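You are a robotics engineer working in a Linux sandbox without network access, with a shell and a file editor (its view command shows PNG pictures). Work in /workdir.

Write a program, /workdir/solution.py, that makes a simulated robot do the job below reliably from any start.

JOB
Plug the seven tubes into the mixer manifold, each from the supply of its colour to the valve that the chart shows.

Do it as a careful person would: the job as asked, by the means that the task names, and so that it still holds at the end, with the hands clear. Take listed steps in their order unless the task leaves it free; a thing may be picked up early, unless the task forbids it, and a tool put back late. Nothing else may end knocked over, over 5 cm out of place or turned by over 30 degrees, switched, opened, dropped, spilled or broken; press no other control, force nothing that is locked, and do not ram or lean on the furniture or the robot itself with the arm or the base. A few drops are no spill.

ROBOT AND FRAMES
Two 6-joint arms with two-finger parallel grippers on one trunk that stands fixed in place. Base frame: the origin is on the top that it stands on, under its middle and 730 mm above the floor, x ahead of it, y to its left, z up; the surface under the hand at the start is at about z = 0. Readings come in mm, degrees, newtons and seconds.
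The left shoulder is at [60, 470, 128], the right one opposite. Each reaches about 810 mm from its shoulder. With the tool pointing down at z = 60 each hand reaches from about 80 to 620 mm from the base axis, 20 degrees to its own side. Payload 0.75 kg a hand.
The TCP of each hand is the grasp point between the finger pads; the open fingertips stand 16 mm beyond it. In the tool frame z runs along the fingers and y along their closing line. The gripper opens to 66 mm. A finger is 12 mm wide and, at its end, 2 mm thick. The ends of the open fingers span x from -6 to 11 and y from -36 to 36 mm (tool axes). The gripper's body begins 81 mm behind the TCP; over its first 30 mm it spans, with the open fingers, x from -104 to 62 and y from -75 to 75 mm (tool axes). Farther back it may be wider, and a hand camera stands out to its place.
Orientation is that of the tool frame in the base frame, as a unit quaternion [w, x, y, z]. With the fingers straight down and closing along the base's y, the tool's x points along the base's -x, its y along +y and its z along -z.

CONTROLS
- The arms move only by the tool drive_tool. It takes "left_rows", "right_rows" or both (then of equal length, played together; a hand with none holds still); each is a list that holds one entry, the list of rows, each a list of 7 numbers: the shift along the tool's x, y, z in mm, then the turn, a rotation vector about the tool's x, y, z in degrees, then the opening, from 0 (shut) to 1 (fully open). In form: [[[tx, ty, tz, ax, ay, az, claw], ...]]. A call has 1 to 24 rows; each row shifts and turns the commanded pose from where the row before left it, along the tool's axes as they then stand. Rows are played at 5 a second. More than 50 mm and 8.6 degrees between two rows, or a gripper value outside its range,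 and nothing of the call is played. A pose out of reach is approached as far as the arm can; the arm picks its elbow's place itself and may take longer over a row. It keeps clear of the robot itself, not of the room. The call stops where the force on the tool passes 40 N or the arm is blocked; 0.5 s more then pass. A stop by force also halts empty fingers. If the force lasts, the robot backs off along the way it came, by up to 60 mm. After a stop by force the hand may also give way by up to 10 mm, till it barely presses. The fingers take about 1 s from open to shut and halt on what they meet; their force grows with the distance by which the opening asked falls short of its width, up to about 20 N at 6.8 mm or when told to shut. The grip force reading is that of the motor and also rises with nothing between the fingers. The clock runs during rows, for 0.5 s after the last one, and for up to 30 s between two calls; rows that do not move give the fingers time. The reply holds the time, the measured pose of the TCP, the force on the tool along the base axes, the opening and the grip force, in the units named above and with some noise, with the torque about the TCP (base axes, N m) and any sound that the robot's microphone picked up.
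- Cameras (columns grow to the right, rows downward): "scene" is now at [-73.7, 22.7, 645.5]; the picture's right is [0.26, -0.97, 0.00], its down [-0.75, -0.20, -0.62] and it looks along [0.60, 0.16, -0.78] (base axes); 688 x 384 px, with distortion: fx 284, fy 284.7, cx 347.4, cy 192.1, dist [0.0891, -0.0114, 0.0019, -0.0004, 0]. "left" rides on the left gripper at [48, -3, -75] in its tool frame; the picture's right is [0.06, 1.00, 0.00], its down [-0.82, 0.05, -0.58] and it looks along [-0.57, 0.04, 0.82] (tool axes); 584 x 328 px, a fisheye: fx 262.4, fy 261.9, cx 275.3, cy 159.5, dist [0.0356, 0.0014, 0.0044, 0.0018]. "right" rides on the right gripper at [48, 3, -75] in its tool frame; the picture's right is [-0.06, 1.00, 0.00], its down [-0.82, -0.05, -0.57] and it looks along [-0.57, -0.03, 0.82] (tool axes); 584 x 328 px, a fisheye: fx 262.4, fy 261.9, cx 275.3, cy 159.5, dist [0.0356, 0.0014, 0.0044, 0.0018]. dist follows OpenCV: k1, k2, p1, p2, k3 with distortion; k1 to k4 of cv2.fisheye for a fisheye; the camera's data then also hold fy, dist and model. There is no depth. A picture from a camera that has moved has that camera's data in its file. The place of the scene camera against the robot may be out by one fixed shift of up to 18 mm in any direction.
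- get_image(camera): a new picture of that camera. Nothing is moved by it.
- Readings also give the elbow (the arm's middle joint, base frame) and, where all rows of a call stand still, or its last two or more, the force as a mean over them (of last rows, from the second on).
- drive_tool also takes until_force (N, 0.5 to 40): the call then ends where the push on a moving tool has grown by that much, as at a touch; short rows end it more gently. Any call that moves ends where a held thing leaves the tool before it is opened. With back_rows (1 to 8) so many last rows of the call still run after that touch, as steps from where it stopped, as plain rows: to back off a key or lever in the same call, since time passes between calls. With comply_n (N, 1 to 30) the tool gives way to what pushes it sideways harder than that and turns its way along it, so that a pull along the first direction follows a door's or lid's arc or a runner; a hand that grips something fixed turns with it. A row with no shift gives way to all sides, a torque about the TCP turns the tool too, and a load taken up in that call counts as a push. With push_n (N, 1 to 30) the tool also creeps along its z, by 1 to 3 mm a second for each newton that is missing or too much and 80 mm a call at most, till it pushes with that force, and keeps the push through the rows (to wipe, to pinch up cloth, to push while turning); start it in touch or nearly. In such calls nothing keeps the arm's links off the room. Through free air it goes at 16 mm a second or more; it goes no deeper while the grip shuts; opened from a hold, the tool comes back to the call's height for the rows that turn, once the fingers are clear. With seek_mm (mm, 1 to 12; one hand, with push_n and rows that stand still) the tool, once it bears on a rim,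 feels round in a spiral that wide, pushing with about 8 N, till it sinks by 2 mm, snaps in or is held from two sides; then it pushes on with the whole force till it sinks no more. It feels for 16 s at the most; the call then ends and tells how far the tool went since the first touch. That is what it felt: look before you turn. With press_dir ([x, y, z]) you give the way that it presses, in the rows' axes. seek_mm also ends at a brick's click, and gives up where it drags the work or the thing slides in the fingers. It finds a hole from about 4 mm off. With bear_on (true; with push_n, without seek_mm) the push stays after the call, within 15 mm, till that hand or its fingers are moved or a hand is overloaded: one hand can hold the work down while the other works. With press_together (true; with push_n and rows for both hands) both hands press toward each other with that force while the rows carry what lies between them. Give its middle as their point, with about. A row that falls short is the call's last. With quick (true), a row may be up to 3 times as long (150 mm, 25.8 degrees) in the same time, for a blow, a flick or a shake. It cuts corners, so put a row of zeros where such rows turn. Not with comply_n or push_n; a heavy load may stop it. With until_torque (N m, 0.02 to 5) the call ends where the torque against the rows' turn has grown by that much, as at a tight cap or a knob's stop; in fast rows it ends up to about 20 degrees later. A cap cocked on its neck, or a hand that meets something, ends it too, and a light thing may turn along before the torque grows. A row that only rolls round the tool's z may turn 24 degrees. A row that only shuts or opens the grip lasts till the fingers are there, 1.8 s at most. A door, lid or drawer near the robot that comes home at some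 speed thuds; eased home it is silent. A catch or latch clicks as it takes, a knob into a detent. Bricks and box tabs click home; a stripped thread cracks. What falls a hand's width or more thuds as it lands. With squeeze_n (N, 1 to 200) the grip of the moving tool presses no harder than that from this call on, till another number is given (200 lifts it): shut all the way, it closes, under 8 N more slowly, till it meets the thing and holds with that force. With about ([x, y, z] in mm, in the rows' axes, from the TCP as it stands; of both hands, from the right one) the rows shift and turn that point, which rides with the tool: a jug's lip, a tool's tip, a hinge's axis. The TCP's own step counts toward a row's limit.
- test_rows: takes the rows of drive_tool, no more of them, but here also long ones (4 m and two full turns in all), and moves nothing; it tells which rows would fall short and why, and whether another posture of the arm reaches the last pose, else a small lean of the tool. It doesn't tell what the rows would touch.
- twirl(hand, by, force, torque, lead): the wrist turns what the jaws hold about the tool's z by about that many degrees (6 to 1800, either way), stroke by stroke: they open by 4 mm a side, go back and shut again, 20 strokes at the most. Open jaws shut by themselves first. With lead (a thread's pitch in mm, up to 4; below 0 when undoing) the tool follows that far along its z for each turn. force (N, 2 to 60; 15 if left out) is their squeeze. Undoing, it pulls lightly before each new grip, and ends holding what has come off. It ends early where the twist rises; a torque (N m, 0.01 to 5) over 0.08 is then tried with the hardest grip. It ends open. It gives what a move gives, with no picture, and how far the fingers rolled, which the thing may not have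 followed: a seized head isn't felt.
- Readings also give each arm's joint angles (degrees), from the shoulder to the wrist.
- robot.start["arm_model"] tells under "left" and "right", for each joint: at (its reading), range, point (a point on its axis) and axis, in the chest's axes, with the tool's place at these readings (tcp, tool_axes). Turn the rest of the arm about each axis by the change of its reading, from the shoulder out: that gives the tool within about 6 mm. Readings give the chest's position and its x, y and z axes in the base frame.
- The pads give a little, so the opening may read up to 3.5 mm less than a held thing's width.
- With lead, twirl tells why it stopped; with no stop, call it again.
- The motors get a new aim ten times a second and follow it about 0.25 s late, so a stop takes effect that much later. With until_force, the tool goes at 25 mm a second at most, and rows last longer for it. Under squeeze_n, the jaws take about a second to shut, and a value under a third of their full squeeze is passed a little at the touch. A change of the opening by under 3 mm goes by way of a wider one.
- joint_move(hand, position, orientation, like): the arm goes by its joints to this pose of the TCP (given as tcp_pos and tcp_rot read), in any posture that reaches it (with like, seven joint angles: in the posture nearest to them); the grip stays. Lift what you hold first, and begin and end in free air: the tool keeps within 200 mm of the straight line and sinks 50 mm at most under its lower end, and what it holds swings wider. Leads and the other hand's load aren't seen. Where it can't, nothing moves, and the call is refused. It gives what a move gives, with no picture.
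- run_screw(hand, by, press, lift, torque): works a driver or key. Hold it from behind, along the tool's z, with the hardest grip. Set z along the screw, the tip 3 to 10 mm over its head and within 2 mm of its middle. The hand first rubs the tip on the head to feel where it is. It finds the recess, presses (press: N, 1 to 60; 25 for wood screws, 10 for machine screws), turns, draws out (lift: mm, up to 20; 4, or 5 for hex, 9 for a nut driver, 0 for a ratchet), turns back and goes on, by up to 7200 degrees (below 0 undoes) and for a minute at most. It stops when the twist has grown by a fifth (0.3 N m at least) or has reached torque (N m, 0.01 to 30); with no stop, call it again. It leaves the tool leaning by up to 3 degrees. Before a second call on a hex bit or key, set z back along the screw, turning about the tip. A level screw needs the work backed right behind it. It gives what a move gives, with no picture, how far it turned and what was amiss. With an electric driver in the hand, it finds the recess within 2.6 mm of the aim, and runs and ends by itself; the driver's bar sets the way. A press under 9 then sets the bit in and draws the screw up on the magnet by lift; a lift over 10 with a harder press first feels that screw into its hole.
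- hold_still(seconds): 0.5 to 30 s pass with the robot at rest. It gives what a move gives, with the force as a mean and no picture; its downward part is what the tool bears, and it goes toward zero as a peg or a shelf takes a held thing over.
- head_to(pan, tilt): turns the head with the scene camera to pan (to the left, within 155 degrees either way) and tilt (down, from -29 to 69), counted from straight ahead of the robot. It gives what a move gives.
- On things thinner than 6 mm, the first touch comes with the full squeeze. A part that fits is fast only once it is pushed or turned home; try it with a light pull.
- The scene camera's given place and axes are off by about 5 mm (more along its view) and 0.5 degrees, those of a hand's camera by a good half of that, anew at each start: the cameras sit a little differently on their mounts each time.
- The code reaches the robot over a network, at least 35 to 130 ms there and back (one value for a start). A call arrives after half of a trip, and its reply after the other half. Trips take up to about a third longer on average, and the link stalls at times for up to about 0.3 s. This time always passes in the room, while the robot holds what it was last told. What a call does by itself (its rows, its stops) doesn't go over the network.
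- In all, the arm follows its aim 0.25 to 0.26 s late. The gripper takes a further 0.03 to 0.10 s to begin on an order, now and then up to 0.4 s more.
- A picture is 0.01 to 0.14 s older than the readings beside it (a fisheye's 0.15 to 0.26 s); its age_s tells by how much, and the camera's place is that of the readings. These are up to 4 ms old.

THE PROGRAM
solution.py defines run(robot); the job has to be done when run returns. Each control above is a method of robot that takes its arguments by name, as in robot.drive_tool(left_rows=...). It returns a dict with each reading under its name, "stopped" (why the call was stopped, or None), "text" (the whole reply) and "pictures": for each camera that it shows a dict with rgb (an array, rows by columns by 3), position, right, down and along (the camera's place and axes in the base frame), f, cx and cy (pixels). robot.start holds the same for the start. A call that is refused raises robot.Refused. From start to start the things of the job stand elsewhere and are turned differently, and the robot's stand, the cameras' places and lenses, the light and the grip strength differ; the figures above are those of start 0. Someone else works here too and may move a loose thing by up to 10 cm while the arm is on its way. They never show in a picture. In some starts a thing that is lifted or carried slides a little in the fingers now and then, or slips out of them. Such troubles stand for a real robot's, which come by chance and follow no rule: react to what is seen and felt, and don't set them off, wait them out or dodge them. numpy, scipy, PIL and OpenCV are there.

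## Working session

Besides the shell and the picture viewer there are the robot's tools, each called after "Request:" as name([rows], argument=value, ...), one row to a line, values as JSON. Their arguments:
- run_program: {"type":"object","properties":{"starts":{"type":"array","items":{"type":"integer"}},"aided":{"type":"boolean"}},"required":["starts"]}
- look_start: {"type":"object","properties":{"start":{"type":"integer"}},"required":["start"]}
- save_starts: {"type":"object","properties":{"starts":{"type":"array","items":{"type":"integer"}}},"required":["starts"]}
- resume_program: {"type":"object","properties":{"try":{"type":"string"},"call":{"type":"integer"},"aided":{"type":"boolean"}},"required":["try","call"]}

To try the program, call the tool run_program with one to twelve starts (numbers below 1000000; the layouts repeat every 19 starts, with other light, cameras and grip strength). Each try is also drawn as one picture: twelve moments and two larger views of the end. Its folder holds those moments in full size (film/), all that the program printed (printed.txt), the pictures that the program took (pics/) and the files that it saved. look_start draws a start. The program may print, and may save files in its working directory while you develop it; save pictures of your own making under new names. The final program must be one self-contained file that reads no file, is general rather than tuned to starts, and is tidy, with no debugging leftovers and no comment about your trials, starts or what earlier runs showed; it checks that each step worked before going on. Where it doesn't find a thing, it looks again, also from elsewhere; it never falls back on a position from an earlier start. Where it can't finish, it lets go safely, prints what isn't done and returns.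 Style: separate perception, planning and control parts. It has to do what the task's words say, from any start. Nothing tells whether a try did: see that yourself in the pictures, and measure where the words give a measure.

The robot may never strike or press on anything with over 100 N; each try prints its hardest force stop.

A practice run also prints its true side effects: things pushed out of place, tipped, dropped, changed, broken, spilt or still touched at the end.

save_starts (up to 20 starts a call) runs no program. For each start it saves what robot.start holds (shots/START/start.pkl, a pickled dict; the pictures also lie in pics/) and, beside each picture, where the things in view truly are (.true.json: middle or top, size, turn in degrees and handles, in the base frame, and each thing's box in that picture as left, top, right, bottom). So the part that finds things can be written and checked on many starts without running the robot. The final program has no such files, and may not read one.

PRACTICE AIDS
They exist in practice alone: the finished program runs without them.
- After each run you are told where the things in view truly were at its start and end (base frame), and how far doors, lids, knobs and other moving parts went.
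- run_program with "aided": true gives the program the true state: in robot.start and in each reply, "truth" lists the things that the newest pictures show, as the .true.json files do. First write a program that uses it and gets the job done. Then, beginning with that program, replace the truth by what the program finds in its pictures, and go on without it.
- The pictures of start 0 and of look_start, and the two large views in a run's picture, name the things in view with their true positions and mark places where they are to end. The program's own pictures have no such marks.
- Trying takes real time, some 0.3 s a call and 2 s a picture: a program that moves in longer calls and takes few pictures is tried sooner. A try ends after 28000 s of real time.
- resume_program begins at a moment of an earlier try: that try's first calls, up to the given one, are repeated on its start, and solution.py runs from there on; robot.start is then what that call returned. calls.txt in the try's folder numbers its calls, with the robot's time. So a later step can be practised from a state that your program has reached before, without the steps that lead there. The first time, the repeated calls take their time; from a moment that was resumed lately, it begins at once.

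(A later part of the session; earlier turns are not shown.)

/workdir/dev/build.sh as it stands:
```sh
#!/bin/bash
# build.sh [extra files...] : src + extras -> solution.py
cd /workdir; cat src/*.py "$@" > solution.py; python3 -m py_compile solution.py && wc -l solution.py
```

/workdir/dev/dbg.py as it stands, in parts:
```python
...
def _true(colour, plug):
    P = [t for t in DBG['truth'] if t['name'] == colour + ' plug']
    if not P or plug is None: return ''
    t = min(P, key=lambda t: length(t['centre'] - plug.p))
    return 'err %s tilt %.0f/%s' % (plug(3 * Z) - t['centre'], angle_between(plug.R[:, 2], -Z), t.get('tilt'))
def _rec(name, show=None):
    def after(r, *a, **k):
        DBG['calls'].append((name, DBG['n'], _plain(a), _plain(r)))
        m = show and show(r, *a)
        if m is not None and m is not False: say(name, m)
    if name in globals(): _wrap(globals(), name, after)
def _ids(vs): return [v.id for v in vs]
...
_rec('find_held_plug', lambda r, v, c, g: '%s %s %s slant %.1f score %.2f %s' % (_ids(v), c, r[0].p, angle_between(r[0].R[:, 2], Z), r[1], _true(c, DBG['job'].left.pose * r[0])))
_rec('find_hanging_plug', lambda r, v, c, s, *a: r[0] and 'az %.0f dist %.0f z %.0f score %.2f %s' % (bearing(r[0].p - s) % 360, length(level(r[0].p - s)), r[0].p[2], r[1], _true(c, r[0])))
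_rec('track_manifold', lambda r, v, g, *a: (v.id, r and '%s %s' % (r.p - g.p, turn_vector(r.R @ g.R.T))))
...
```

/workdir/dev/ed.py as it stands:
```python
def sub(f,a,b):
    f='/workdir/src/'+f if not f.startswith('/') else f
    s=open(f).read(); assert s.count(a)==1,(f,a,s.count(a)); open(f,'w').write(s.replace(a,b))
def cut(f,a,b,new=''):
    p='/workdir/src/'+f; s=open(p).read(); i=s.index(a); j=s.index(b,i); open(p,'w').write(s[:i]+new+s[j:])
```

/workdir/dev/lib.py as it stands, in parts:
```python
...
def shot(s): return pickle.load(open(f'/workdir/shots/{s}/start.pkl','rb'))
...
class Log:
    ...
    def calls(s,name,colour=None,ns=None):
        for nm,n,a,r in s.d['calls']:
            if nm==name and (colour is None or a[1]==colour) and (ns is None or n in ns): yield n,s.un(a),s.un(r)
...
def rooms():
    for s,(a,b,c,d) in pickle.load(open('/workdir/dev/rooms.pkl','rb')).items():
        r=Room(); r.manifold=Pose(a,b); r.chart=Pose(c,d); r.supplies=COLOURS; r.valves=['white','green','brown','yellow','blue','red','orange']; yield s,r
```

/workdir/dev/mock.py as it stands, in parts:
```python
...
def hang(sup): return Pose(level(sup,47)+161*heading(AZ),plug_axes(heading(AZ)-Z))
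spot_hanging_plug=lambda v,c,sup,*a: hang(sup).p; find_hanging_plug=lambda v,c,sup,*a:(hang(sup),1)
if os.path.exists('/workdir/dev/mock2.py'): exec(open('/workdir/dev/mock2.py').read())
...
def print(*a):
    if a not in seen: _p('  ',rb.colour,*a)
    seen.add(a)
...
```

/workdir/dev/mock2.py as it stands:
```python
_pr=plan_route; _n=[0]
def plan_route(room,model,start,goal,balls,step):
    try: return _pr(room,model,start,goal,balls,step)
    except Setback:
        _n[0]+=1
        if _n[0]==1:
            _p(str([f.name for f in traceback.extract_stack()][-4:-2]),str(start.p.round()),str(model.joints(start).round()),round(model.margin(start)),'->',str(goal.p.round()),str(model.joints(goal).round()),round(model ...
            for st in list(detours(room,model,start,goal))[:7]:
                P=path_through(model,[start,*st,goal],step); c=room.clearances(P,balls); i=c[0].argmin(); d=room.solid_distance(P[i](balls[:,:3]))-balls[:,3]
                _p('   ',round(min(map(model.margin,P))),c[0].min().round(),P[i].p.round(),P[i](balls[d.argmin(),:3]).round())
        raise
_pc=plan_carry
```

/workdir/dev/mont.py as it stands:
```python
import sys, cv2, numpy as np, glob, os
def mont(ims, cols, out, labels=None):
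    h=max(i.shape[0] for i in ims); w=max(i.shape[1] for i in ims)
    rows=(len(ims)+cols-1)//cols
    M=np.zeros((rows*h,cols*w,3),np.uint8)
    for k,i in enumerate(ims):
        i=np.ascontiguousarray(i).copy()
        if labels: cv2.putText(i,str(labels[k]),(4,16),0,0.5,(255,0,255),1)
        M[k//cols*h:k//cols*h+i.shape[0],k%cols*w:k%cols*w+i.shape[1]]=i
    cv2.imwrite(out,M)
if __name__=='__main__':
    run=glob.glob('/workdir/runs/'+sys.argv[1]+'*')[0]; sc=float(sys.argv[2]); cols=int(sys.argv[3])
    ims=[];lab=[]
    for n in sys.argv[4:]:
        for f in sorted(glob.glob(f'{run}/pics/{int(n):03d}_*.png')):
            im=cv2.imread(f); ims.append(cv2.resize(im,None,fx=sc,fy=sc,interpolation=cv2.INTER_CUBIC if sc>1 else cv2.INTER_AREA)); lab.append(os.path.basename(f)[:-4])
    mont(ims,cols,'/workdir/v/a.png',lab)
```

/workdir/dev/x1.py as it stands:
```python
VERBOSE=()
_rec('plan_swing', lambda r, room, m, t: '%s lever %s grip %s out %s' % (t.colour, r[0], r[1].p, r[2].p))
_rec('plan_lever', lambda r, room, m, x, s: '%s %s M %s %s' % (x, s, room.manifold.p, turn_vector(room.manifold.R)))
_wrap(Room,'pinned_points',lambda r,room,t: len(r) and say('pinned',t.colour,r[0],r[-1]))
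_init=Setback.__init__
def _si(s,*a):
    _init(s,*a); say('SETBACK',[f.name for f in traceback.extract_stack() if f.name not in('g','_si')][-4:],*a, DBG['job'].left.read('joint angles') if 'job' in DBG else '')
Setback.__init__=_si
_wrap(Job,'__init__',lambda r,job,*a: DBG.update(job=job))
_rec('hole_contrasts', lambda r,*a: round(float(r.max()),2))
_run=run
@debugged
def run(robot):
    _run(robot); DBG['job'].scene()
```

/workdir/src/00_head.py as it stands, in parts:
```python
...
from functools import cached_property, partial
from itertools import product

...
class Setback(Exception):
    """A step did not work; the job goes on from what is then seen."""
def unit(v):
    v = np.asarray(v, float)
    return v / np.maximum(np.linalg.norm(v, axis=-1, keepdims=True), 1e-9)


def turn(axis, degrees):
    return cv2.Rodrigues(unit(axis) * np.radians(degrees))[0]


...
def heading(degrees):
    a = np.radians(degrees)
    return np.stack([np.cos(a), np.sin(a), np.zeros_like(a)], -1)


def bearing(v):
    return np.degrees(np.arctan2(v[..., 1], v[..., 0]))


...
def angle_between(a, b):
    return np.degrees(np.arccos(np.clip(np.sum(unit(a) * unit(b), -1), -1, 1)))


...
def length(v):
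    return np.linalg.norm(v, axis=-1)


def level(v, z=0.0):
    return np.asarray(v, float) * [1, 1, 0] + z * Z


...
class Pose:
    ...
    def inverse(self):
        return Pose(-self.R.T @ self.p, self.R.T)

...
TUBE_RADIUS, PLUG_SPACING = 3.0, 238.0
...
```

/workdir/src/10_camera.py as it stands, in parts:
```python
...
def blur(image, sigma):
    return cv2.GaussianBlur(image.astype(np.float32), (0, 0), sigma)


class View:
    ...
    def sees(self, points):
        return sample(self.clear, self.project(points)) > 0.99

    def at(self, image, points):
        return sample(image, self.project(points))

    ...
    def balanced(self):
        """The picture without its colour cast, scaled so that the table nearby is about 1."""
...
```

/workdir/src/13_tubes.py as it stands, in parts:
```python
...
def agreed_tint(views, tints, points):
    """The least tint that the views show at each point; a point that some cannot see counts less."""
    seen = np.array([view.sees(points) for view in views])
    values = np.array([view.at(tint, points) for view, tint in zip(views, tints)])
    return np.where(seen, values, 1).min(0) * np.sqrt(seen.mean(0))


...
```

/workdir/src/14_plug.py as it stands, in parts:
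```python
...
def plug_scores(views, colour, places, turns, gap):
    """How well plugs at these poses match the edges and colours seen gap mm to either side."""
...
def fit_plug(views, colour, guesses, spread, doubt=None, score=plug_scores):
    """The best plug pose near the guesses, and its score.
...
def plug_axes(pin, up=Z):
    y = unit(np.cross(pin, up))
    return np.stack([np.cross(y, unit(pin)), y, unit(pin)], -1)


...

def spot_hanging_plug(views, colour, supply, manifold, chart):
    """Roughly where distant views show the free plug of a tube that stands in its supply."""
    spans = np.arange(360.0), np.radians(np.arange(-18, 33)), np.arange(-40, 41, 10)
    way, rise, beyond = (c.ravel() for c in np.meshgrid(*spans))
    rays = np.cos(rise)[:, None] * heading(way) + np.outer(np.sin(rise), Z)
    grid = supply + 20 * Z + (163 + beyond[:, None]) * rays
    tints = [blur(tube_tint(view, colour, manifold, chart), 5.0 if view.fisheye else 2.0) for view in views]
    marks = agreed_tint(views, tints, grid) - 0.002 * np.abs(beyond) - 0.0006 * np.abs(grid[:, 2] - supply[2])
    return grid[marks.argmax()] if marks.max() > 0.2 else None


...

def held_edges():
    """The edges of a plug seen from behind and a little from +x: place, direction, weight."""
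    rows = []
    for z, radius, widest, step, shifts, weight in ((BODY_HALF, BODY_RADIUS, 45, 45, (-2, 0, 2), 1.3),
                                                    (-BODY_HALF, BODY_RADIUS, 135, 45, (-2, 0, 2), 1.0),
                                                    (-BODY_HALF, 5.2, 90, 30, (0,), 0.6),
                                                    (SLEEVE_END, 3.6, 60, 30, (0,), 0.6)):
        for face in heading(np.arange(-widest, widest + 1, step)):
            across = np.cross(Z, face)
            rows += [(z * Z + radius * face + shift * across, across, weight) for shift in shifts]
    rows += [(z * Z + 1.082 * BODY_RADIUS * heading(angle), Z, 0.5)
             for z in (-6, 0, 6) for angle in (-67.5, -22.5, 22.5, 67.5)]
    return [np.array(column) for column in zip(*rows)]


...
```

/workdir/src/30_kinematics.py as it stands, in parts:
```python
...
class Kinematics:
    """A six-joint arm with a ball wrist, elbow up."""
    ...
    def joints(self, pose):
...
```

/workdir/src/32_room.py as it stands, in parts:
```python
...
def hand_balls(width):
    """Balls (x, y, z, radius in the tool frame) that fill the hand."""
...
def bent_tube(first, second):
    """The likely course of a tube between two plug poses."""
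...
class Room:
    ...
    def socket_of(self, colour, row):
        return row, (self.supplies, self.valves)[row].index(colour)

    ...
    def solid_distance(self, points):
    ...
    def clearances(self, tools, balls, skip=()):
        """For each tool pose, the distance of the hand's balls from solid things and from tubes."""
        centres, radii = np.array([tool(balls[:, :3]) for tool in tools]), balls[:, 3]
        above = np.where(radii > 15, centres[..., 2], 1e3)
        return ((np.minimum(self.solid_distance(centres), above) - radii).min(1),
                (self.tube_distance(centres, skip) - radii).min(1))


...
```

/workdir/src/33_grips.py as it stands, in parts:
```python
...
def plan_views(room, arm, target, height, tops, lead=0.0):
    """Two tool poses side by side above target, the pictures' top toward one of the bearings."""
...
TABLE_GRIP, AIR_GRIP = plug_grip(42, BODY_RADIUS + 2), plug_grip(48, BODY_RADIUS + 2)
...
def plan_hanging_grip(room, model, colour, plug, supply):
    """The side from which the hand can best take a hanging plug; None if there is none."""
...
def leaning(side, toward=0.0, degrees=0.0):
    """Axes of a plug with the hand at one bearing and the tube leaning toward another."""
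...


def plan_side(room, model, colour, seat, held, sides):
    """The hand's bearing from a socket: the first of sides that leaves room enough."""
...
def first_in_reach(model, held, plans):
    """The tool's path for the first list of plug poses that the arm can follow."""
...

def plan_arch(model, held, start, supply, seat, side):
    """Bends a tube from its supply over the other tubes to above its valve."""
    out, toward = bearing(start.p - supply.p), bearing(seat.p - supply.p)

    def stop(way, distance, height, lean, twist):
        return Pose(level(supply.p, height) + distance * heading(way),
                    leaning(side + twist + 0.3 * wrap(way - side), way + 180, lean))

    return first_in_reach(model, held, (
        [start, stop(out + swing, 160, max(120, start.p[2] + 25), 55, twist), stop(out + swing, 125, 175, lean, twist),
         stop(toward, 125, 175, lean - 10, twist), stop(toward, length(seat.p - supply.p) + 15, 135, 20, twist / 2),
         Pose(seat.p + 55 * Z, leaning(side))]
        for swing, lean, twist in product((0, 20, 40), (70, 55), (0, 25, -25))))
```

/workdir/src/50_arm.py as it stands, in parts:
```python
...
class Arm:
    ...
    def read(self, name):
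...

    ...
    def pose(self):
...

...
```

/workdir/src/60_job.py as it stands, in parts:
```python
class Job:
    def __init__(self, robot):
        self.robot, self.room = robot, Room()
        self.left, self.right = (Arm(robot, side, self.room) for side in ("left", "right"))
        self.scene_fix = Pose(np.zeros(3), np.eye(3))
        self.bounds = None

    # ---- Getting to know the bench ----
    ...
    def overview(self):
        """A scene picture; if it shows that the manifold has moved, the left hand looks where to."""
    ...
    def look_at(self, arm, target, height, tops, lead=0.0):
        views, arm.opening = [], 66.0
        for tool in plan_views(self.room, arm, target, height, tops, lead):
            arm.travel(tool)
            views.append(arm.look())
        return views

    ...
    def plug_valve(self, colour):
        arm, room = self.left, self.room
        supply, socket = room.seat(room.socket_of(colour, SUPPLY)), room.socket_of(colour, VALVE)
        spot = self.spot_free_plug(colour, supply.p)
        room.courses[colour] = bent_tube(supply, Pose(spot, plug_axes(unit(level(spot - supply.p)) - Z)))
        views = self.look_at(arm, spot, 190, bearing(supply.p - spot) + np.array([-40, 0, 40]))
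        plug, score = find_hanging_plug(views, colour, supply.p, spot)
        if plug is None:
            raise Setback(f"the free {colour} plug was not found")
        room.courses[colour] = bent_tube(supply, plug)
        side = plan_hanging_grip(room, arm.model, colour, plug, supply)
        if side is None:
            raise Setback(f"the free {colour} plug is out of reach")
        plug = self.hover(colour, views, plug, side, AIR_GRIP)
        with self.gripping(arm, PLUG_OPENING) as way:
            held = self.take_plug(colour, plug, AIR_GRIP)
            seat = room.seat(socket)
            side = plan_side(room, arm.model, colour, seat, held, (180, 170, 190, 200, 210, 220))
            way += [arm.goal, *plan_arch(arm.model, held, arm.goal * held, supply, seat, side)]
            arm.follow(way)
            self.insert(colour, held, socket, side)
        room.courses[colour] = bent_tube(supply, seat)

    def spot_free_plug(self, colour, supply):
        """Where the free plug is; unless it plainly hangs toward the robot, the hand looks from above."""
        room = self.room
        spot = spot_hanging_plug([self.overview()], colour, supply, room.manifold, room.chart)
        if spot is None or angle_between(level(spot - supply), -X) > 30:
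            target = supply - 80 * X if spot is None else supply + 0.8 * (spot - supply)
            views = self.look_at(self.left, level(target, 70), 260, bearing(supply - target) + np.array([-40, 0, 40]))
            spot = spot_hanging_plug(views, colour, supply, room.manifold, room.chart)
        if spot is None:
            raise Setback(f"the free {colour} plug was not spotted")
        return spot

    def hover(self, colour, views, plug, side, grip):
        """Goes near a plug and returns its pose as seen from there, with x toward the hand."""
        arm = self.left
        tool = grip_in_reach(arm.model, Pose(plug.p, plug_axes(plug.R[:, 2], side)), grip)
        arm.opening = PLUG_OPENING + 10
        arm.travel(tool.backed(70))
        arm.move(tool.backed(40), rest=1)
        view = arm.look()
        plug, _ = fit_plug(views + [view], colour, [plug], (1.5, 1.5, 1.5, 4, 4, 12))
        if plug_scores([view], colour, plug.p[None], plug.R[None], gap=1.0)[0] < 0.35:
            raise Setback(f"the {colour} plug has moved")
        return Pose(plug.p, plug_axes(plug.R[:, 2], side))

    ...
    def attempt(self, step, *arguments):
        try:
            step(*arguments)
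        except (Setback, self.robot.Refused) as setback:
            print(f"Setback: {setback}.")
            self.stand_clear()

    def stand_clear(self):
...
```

View /workdir/v/a.png

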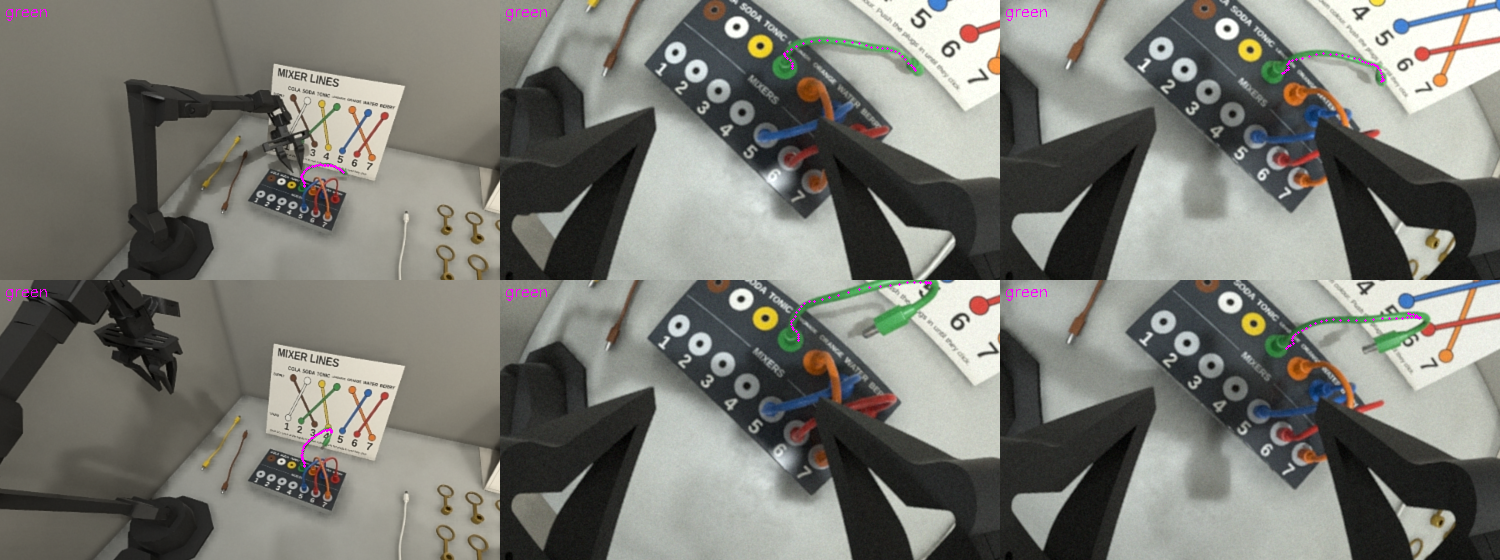

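```bash
cd /workdir && cat > dev/t24.py <<'E'
exec(open('/workdir/dev/lib.py').read())
K=Kinematics(shot(5),'left')
def cases(pat):
  for d in sorted(glob.glob('runs/'+pat)):
    L=Log(os.path.basename(d)); room=list(L.calls('plan_carry'))[-1][1][0]
    for nm,n,a,r in L.d['calls']:
        if nm!='find_held_plug': continue
        v=L.d['views'][a[0][0][1]]
        if 'take_plug' in v['where'] and 'plug_valve' in v['where']: yield L.name,room,a[1],Pose(*v['tool']),Pose(*r[0][1:])
def strain(plug,sup): return angle_between(-plug.R[:,2],sup.p+110*Z-plug.p)
if __name__=='__main__':
  R=[]
  for name,room,c,tool,held in [*cases('039*'),*cases('04*'),*cases('02[45]*')]:
    sup,seat=room.seat(room.socket_of(c,0)),room.seat(room.socket_of(c,1)); st=tool*held; az=bearing(st.p-sup.p)%360
    side=plan_side(room,K,c,seat,held,(180,170,190,200,210,220)); path=plan_arch(K,held,st,sup,seat,side)
    s=[round(strain(p*held,sup)) for p in [tool]+path]; d=max(length((p*held).p-sup.p) for p in path)
    if not 140<az<215: print(name,c,round(az),round(st.p[2]),side,K.joints(tool).round(),s[::3],round(d))
    else: R.append((s[0],max(s),d))
  print(np.percentile(R,[0,50,95,100],axis=0))
E
python3 dev/t24.py
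```

```text
Traceback (most recent call last):
  File "/workdir/dev/t24.py", line 13, in <module>
    for name,room,c,tool,held in [*cases('039*'),*cases('04*'),*cases('02[45]*')]:
                                 ^^^^^^^^^^^^^^^^^^^^^^^^^^^^^^^^^^^^^^^^^^^^^^^^
  File "/workdir/dev/t24.py", line 5, in cases
    L=Log(os.path.basename(d)); room=list(L.calls('plan_carry'))[-1][1][0]
                                     ~~~~~~~~~~~~~~~~~~~~~~~~~~~^^^^
IndexError: list index out of range
```

```bash
cd /workdir && sed -i "s/02\[45\]\*/025*/" dev/t24.py && python3 dev/t24.py
```

```text
039_start21 yellow 234 112 180 [ 46.  13.  96.  19.  59. -97.] [9, 25, 29, 33, 40, 50, 58, 59] 186
039_start46 green 227 122 190 [ 54.  15.  91.  21.  71. -85.] [9, 33, 30, 40, 53, 55, 48, 43, 53, 61, 62] 191
039_start84 green 241 109 190 [ 50.  24.  81.  24.  76. -81.] [11, 28, 28, 40, 54, 62, 59, 48, 43, 52, 61, 62] 183
040_start5 blue 125 48 180 [  67.   -1.  127.  -14.   58. -150.] [10, 15, 23, 26, 33, 40, 50, 58, 57] 182
040_start5 white 136 37 200 [ 73.  -0. 143. -31.  73. -88.] [12, 17, 23, 26, 33, 43, 53, 59, 57] 181
040_start84 green 311 45 190 [ 51.  44.  58. -20.  73. -40.] [24, 22, 23, 26, 36, 56, 83, 130, 141, 99, 71, 47, 46, 56, 62, 62] 182
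025_start17 blue 106 51 180 [  48.   10.  118.  -42.   55. -149.] [11, 17, 23, 27, 36, 40, 47, 55, 58, 56] 181
025_start28 yellow 137 51 180 [  61.    0.  132.  -30.   70. -114.] [11, 17, 24, 27, 37, 43, 40, 50, 57, 58] 181
025_start33 blue 274 59 180 [ 70.  50.  49. -39.  73. -38.] [23, 22, 24, 28, 41, 59, 79, 96, 98, 83, 64, 46, 48, 56, 59, 56] 183
025_start46 red 108 55 220 [  73.   21.   93.   -3.   66. -113.] [43, 30, 23, 26, 38, 51, 56, 58, 56, 56] 179
025_start46 blue 99 41 170 [  64.    4.  121.   -5.   50. -146.] [38, 26, 21, 24, 29, 37, 46, 55, 57, 56] 180
025_start46 orange 119 52 210 [  67.    9.  111.   -1.   61. -122.] [38, 26, 22, 24, 29, 42, 50, 49, 39, 47, 57, 61] 180
025_start46 yellow 131 49 170 [  61.    1.  123.   -1.   57. -122.] [35, 23, 23, 26, 33, 41, 39, 49, 57, 58] 181
025_start46 white 135 46 180 [  63.    2.  124.   -9.   64. -104.] [34, 24, 23, 26, 33, 43, 53, 59, 56] 181
025_start46 brown 133 47 180 [  60.    2.  127.  -14.   71. -101.] [33, 23, 23, 26, 34, 44, 46, 40, 49, 58, 63] 181
[[  6.    58.   180.09]
 [ 11.    60.   181.82]
 [ 15.7   63.   183.52]
 [ 19.    64.   204.03]]
```

```bash
cd /workdir && python3 - <<'E'
exec(open('dev/ed.py').read())
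cut('14_plug.py','def spot_hanging_plug','def held_edges','''def trace_standing_tube(views, colour, seat, solid_distance):
    """Grows the smooth course from a seated plug that distant views agree on best; None if none shows."""
    tints = [blur(cv2.dilate(view.tints[colour], np.ones((3, 3))), 1.5 if view.fisheye else 0.5) for view in views]
    random, count = np.random.default_rng(0), 31
    step = PLUG_SPACING / (count + 4)
    courses, scores = seat(np.outer(np.arange(5), -step * Z))[None], np.zeros(1)
    for _ in range(count):
        parents = random.integers(len(courses), size=15000)
        ahead = unit(courses[parents, -1] - courses[parents, -2])
        bent = unit(ahead + 0.2 * random.normal(size=ahead.shape))
        ends = courses[parents, -1] + step * bent
        singly = np.mean([view.at(tint, ends) * view.sees(ends) for view, tint in zip(views, tints)], axis=0)
        grown = (scores[parents] + agreed_tint(views, tints, ends) + 0.5 * singly - 2.5 * length(bent - ahead) ** 2
                 - 5 * (np.minimum(solid_distance(ends), ends[:, 2]) < 2))
        order = np.argsort(-grown)
        _, distinct = np.unique(np.round(np.hstack([ends / 3, bent / 0.25]))[order], axis=0, return_index=True)
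        kept = order[np.sort(distinct)[:1200]]
        courses, scores = np.hstack([courses[parents[kept]], ends[kept, None]]), grown[kept]
    if scores[0] < 0.3 * count:
        return None
    return ndimage.zoom(courses[0], (step / 2, 1), order=1)


def find_hanging_plug(views, colour, course, solid_distance):
    """Searches the space round the end of a course for the plug; None if it is not there."""
    end, ahead = course[-1], unit(course[-1] - course[-20])
    span = np.arange(-42, 43, 3.0)
    grid = np.stack(np.meshgrid(span, span, span), -1).reshape(-1, 3) + end
    grid = grid[np.minimum(solid_distance(grid), grid[:, 2]) > 5]
    for view in views:
        marks = view.tints[colour]
        if colour == "white":
            value = view.balanced.min(-1)
            marks = cv2.morphologyEx(blur(value, 1), cv2.MORPH_GRADIENT, np.ones((21, 21))) * 3 * (value > 0.5)
        grid = grid[view.at(blur(marks, 2) * view.clear, grid) > 0.45]
        if not len(grid):
            return None
    found = []
    for tilt, part in product((-20, 5, 30), np.array_split(grid, len(grid) // 2000 + 1)):
        turns = np.tile(plug_axes(ahead) @ turn(Y, -tilt), (len(part), 1, 1))
        found += zip(plug_scores(views, colour, part, turns, gap=2.5), part, turns)
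    found.sort(key=lambda entry: -entry[0])
    fits = []
    while found and len(fits) < 3:
        close = [length(p - found[0][1]) < 12 for _, p, _ in found[:3000]]
        guesses = [Pose(p, R) for (_, p, R), is_close in zip(found, close) if is_close][:10]
        fits.append(fit_plug(views, colour, guesses, (2, 2, 2.5, 12, 12, 20)))
        found = [entry for entry, is_close in zip(found, close) if not is_close]
    return max(fits, key=lambda fit: fit[1])[0]


''')
cut('60_job.py','        spot = self.spot_free_plug(','        side = plan_hanging_grip','''        views, plug = self.find_free_plug(colour, supply)
''')
cut('60_job.py','    def spot_free_plug(','    def hover(','''    def find_free_plug(self, colour, supply):
        """Follows a tube from its supply as seen from afar; returns close views of its plug, and its pose."""
        arm, room = self.left, self.room
        tops = np.array([-40, 0, 40])
        views = [self.overview(), *self.look_at(arm, level(supply.p - 80 * X, 70), 260, tops)]
        course = trace_standing_tube(views, colour, supply, room.solid_distance)
        if course is None:
            raise Setback(f"the {colour} tube was not seen at its supply")
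        room.courses[colour] = course
        views = self.look_at(arm, course[-1], 190, bearing(supply.p - course[-1]) + tops)
        plug = find_hanging_plug(views, colour, course, room.solid_distance)
        if plug is None:
            raise Setback(f"the free {colour} plug was not found")
        room.courses[colour] = bent_tube(supply, plug)
        return views, plug

''')
sub('60_job.py','''        views, arm.opening = [], 66.0
        for tool in plan_views(self.room, arm, target, height, tops, lead):
''','''        """Two views of target side by side; each setback in a row brings another point of view."""
        views, arm.opening = [], 66.0
        aside = 12 * min(self.setbacks, 4) * heading(140 * self.setbacks)
        for tool in plan_views(self.room, arm, target + aside, height, tops, lead):
''')
sub('60_job.py','''        self.bounds = None
''','''        self.bounds, self.setbacks = None, 0
''')
sub('60_job.py','''            step(*arguments)
        except (Setback, self.robot.Refused) as setback:
''','''            step(*arguments)
            self.setbacks = 0
        except (Setback, self.robot.Refused) as setback:
            self.setbacks += 1
''')
s=open('src/33_grips.py').read(); s=s[:s.index('def plan_arch')]+'''def plan_arch(model, held, start, supply, seat, side):
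    """Bends a tube from its supply over the other tubes to above its valve.

    The plug goes round the supply and never across it, which would kink the tube.
    """
    out, toward = bearing(np.array([start.p, seat.p]) - supply.p) % 360

    def stop(way, distance, height, lean, twist):
        return Pose(level(supply.p, height) + distance * heading(way),
                    leaning(side + twist + 0.3 * (way - side), way + 180, lean))

    def stops(swing, lean, twist):
        arc = np.linspace((out + swing, lean), (toward, lean - 10), 2 + int(abs(out + swing - toward) / 60))
        return [start, stop(out + swing, 160, max(120, start.p[2] + 25), 55, twist),
                *(stop(way, 125, 175, tilt, twist) for way, tilt in arc),
                stop(toward, length(seat.p - supply.p) + 15, 135, 20, twist / 2), Pose(seat.p + 55 * Z, leaning(side))]

    return first_in_reach(model, held, starmap(stops, product((0, 20, 40, -30), (70, 55), (0, 25, -25))))
'''; open('src/33_grips.py','w').write(s)
sub('00_head.py','import product','import product, starmap')
sub('/workdir/dev/dbg.py',"""lambda r, v, c, s, *a: r[0] and 'az %.0f dist %.0f z %.0f score %.2f %s' % (bearing(r[0].p - s) % 360, length(level(r[0].p - s)), r[0].p[2], r[1], _true(c, r[0])))""",
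"""lambda r, v, c, s, *a: r and 'az %.0f dist %.0f z %.0f off %s %s %s' % (bearing(r.p - s[0]) % 360, length(level(r.p - s[0])), r.p[2], r.p - s[-1], _ids(v), _true(c, r)))
_rec('trace_standing_tube')""")
sub('/workdir/dev/mock.py',"spot_hanging_plug=lambda v,c,sup,*a: hang(sup).p; find_hanging_plug=lambda v,c,sup,*a:(hang(sup),1)","trace_standing_tube=lambda v,c,sup,*a: bent_tube(sup,hang(sup.p)); find_hanging_plug=lambda v,c,co,*a:hang(co[0])")
E
python3 dev/t24.py | cut -c1-150 | grep -e 'green' -e 274 -e '\]\]' ; cat > dev/t25.py <<'E'
exec(open('/workdir/dev/t24.py').read().split('if __name__')[0])
R=dict(rooms())
def hang(sup,az): return Pose(level(sup,47)+161*heading(az),plug_axes(heading(az)-Z))
for s in(8,6,5):
  room=R[s]
  for c in('red','green','brown'):
    o=[]; sup,seat=room.seat(room.socket_of(c,0)),room.seat(room.socket_of(c,1))
    for az in range(15,360,30):
        pl=hang(sup.p,az)
        if room.solid_distance(pl.p)<8: o.append('solid'); continue
        sd=plan_hanging_grip(room,K,c,pl,sup)
        if sd is None: o.append('grip'); continue
        st=Pose(pl.p,plug_axes(pl.R[:,2],sd)); held=AIR_GRIP.inverse(); side=plan_side(room,K,c,seat,held,(180,170,190,200,210,220))
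        try: path=plan_arch(K,held,st,sup,seat,side); o.append('%d/%d'%(max(strain(p*held,sup) for p in path),room.clearances(path,hand_balls(14))[0].min()))
        except Setback: o.append('arch')
    print(s,c,*o)
E
python3 dev/t25.py
```

```text
039_start46 green 227 122 190 [ 54.  15.  91.  21.  71. -85.] [9, 33, 30, 35, 38, 35, 42, 42, 47, 56, 62, 62] 191
039_start84 green 241 109 190 [ 50.  24.  81.  24.  76. -81.] [11, 28, 28, 35, 39, 35, 43, 43, 43, 52, 61, 62] 183
040_start84 green 311 45 190 [ 51.  44.  58. -20.  73. -40.] [24, 22, 23, 26, 35, 43, 37, 38, 39, 37, 41, 37, 43, 42, 46, 56, 62, 62] 182
025_start33 blue 274 59 180 [ 70.  50.  49. -39.  73. -38.] [23, 22, 24, 28, 38, 44, 41, 37, 40, 40, 43, 44, 54, 60, 57] 183
 [ 19.    64.   204.03]]
8 red solid 59/30 grip 59/17 59/19 59/44 59/46 59/59 59/59 59/59 59/35 solid
8 green solid 62/0 62/17 62/19 62/17 62/44 62/41 62/20 62/22 62/21 62/27 solid
8 brown solid 63/-22 63/13 63/1 63/16 63/43 62/40 62/19 62/16 62/12 63/21 solid
6 red solid grip grip grip 59/22 59/45 59/47 59/59 59/59 59/46 grip solid
6 green solid solid 62/20 62/18 62/20 62/46 62/38 62/19 62/21 62/23 solid solid
6 brown solid 90/3 64/38 64/59 64/59 63/46 63/38 63/19 63/16 63/16 solid solid
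5 red 84/17 59/28 grip 59/17 59/22 59/36 59/0 59/24 59/36 59/36 59/36 grip
5 green arch 62/0 62/21 62/18 62/19 62/46 62/37 62/20 62/23 62/21 62/47 62/12
5 brown solid 62/-14 62/16 62/10 62/20 62/26 62/37 62/19 62/19 62/18 62/29 solid
```

```bash
cd /workdir && cat > dev/t23.py <<'E'
exec(open('/workdir/dev/lib.py').read())
import time
for run in('040_start84','040_start5','040_start13'):
    L=Log(run); txt=open(L.dir+'/printed.txt').read(); room=next(L.calls('plan_carry'))[1][0]; cnt={}
    for c,i,j in re.findall(r'spot (\w+) \[(\d+), (\d+)\]',txt):
        if c in cnt: continue
        cnt[c]=1; i=int(i)
        vs=[L.view(k) for k in range(i-1,i+4)]; seat=room.seat(room.socket_of(c,0)); t0=time.time()
        P=trace_standing_tube(vs[:3],c,seat,room.solid_distance); t1=time.time()
        pl=find_hanging_plug(vs[3:],c,P,room.solid_distance); old=next(L.calls('find_hanging_plug',c))[2][0]
        print(run,c,len(P),(P[-1]-old.p).round(),round(angle_between(P[-1]-P[-20],-Z)-angle_between(old.R[:,2],-Z)),pl and ((pl.p-old.p).round(1),round(angle_between(pl.R[:,2],old.R[:,2]))),round(t1-t0,1),round(time.time()-t1,1))
print(angle_between((plug_axes(X)@turn(Y,-30))[:,2],-Z))
E
python3 dev/t23.py; python3 dev/mock.py 5 6
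```

```text
040_start84 red 122 [-3. -2. -6.] -7 (array([-0.1, -0.1, -0.3]), 0) 3.1 2.0
040_start84 blue 122 [-1.  2. 12.] 19 (array([ 0. ,  0.1, -0.3]), 1) 2.2 1.7
040_start84 orange 122 [-11.   3. -12.] -1 (array([0. , 0.1, 0.6]), 2) 2.7 3.2
040_start84 green 122 [-1.  3.  6.] -1 (array([-0.9,  1.9,  2.3]), 0) 1.5 1.6
040_start84 yellow 122 [ 2. -1. -1.] -4 (array([0., 0., 0.]), 1) 2.1 2.4
040_start84 white 122 [-176. -112.    8.] -47 None 2.3 0.2
040_start84 brown 122 [ 3.  3. -1.] -3 (array([-0.2,  0. ,  0. ]), 1) 2.4 2.2
040_start5 red 122 [-1.  0.  3.] 6 (array([-0. ,  0. ,  0.1]), 1) 3.1 2.6
040_start5 blue 122 [-3.  6.  2.] 6 (array([-0.2,  0.2, -0.6]), 1) 2.6 1.8
040_start5 orange 122 [3. 3. 1.] -10 (array([-0.1,  0. ,  0.4]), 1) 2.0 1.8
040_start5 yellow 122 [ 1.  2. -0.] -2 (array([ 0.6, -0.2,  0.7]), 0) 2.0 1.8
040_start5 white 122 [ 3. -3.  8.] 3 (array([0. , 0. , 0.1]), 1) 1.9 9.1
040_start5 brown 122 [-2.  0.  2.] 9 (array([-0. ,  0.1, -0.4]), 1) 2.4 2.6
040_start13 red 122 [-2. -2.  3.] 11 (array([-0.1,  0.2,  0.2]), 2) 2.4 2.6
040_start13 blue 122 [-7. -2. -2.] 4 (array([-0.2,  0. , -0.2]), 0) 2.4 2.4
040_start13 orange 122 [-3.  4. -8.] -7 (array([-0.1, -0.1, -0.3]), 1) 2.3 2.4
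040_start13 yellow 122 [-6.  2. -0.] 10 (array([ 0.1,  0. , -0.2]), 0) 2.4 2.2
040_start13 white 122 [ 0. -2.  7.] 11 (array([ 0.1, -0.1, -0. ]), 1) 3.3 6.7
040_start13 brown 122 [-2.  1. -2.] 7 (array([-0.2,  0.1, -0.3]), 0) 2.0 2.9
60.00000000000001
5 t 859 cpu 30 {'m': (-1, 'park', 'yel'), 'c': (-4, 'plug_valve', 'red')}
6 t 884 cpu 23 {'m': (4, 'park', 'bro'), 'c': (8, 'gripping', 'blu')}
```

```bash
cd /workdir && bash dev/build.sh dev/dbg.py dev/x1.py; python3 -c "print([(n,n%19) for n in (103,122,141,160,179,198,71,90,40,24,36,37)])"
```

```text
1918 solution.py
[(103, 8), (122, 8), (141, 8), (160, 8), (179, 8), (198, 8), (71, 14), (90, 14), (40, 2), (24, 5), (36, 17), (37, 18)]
```

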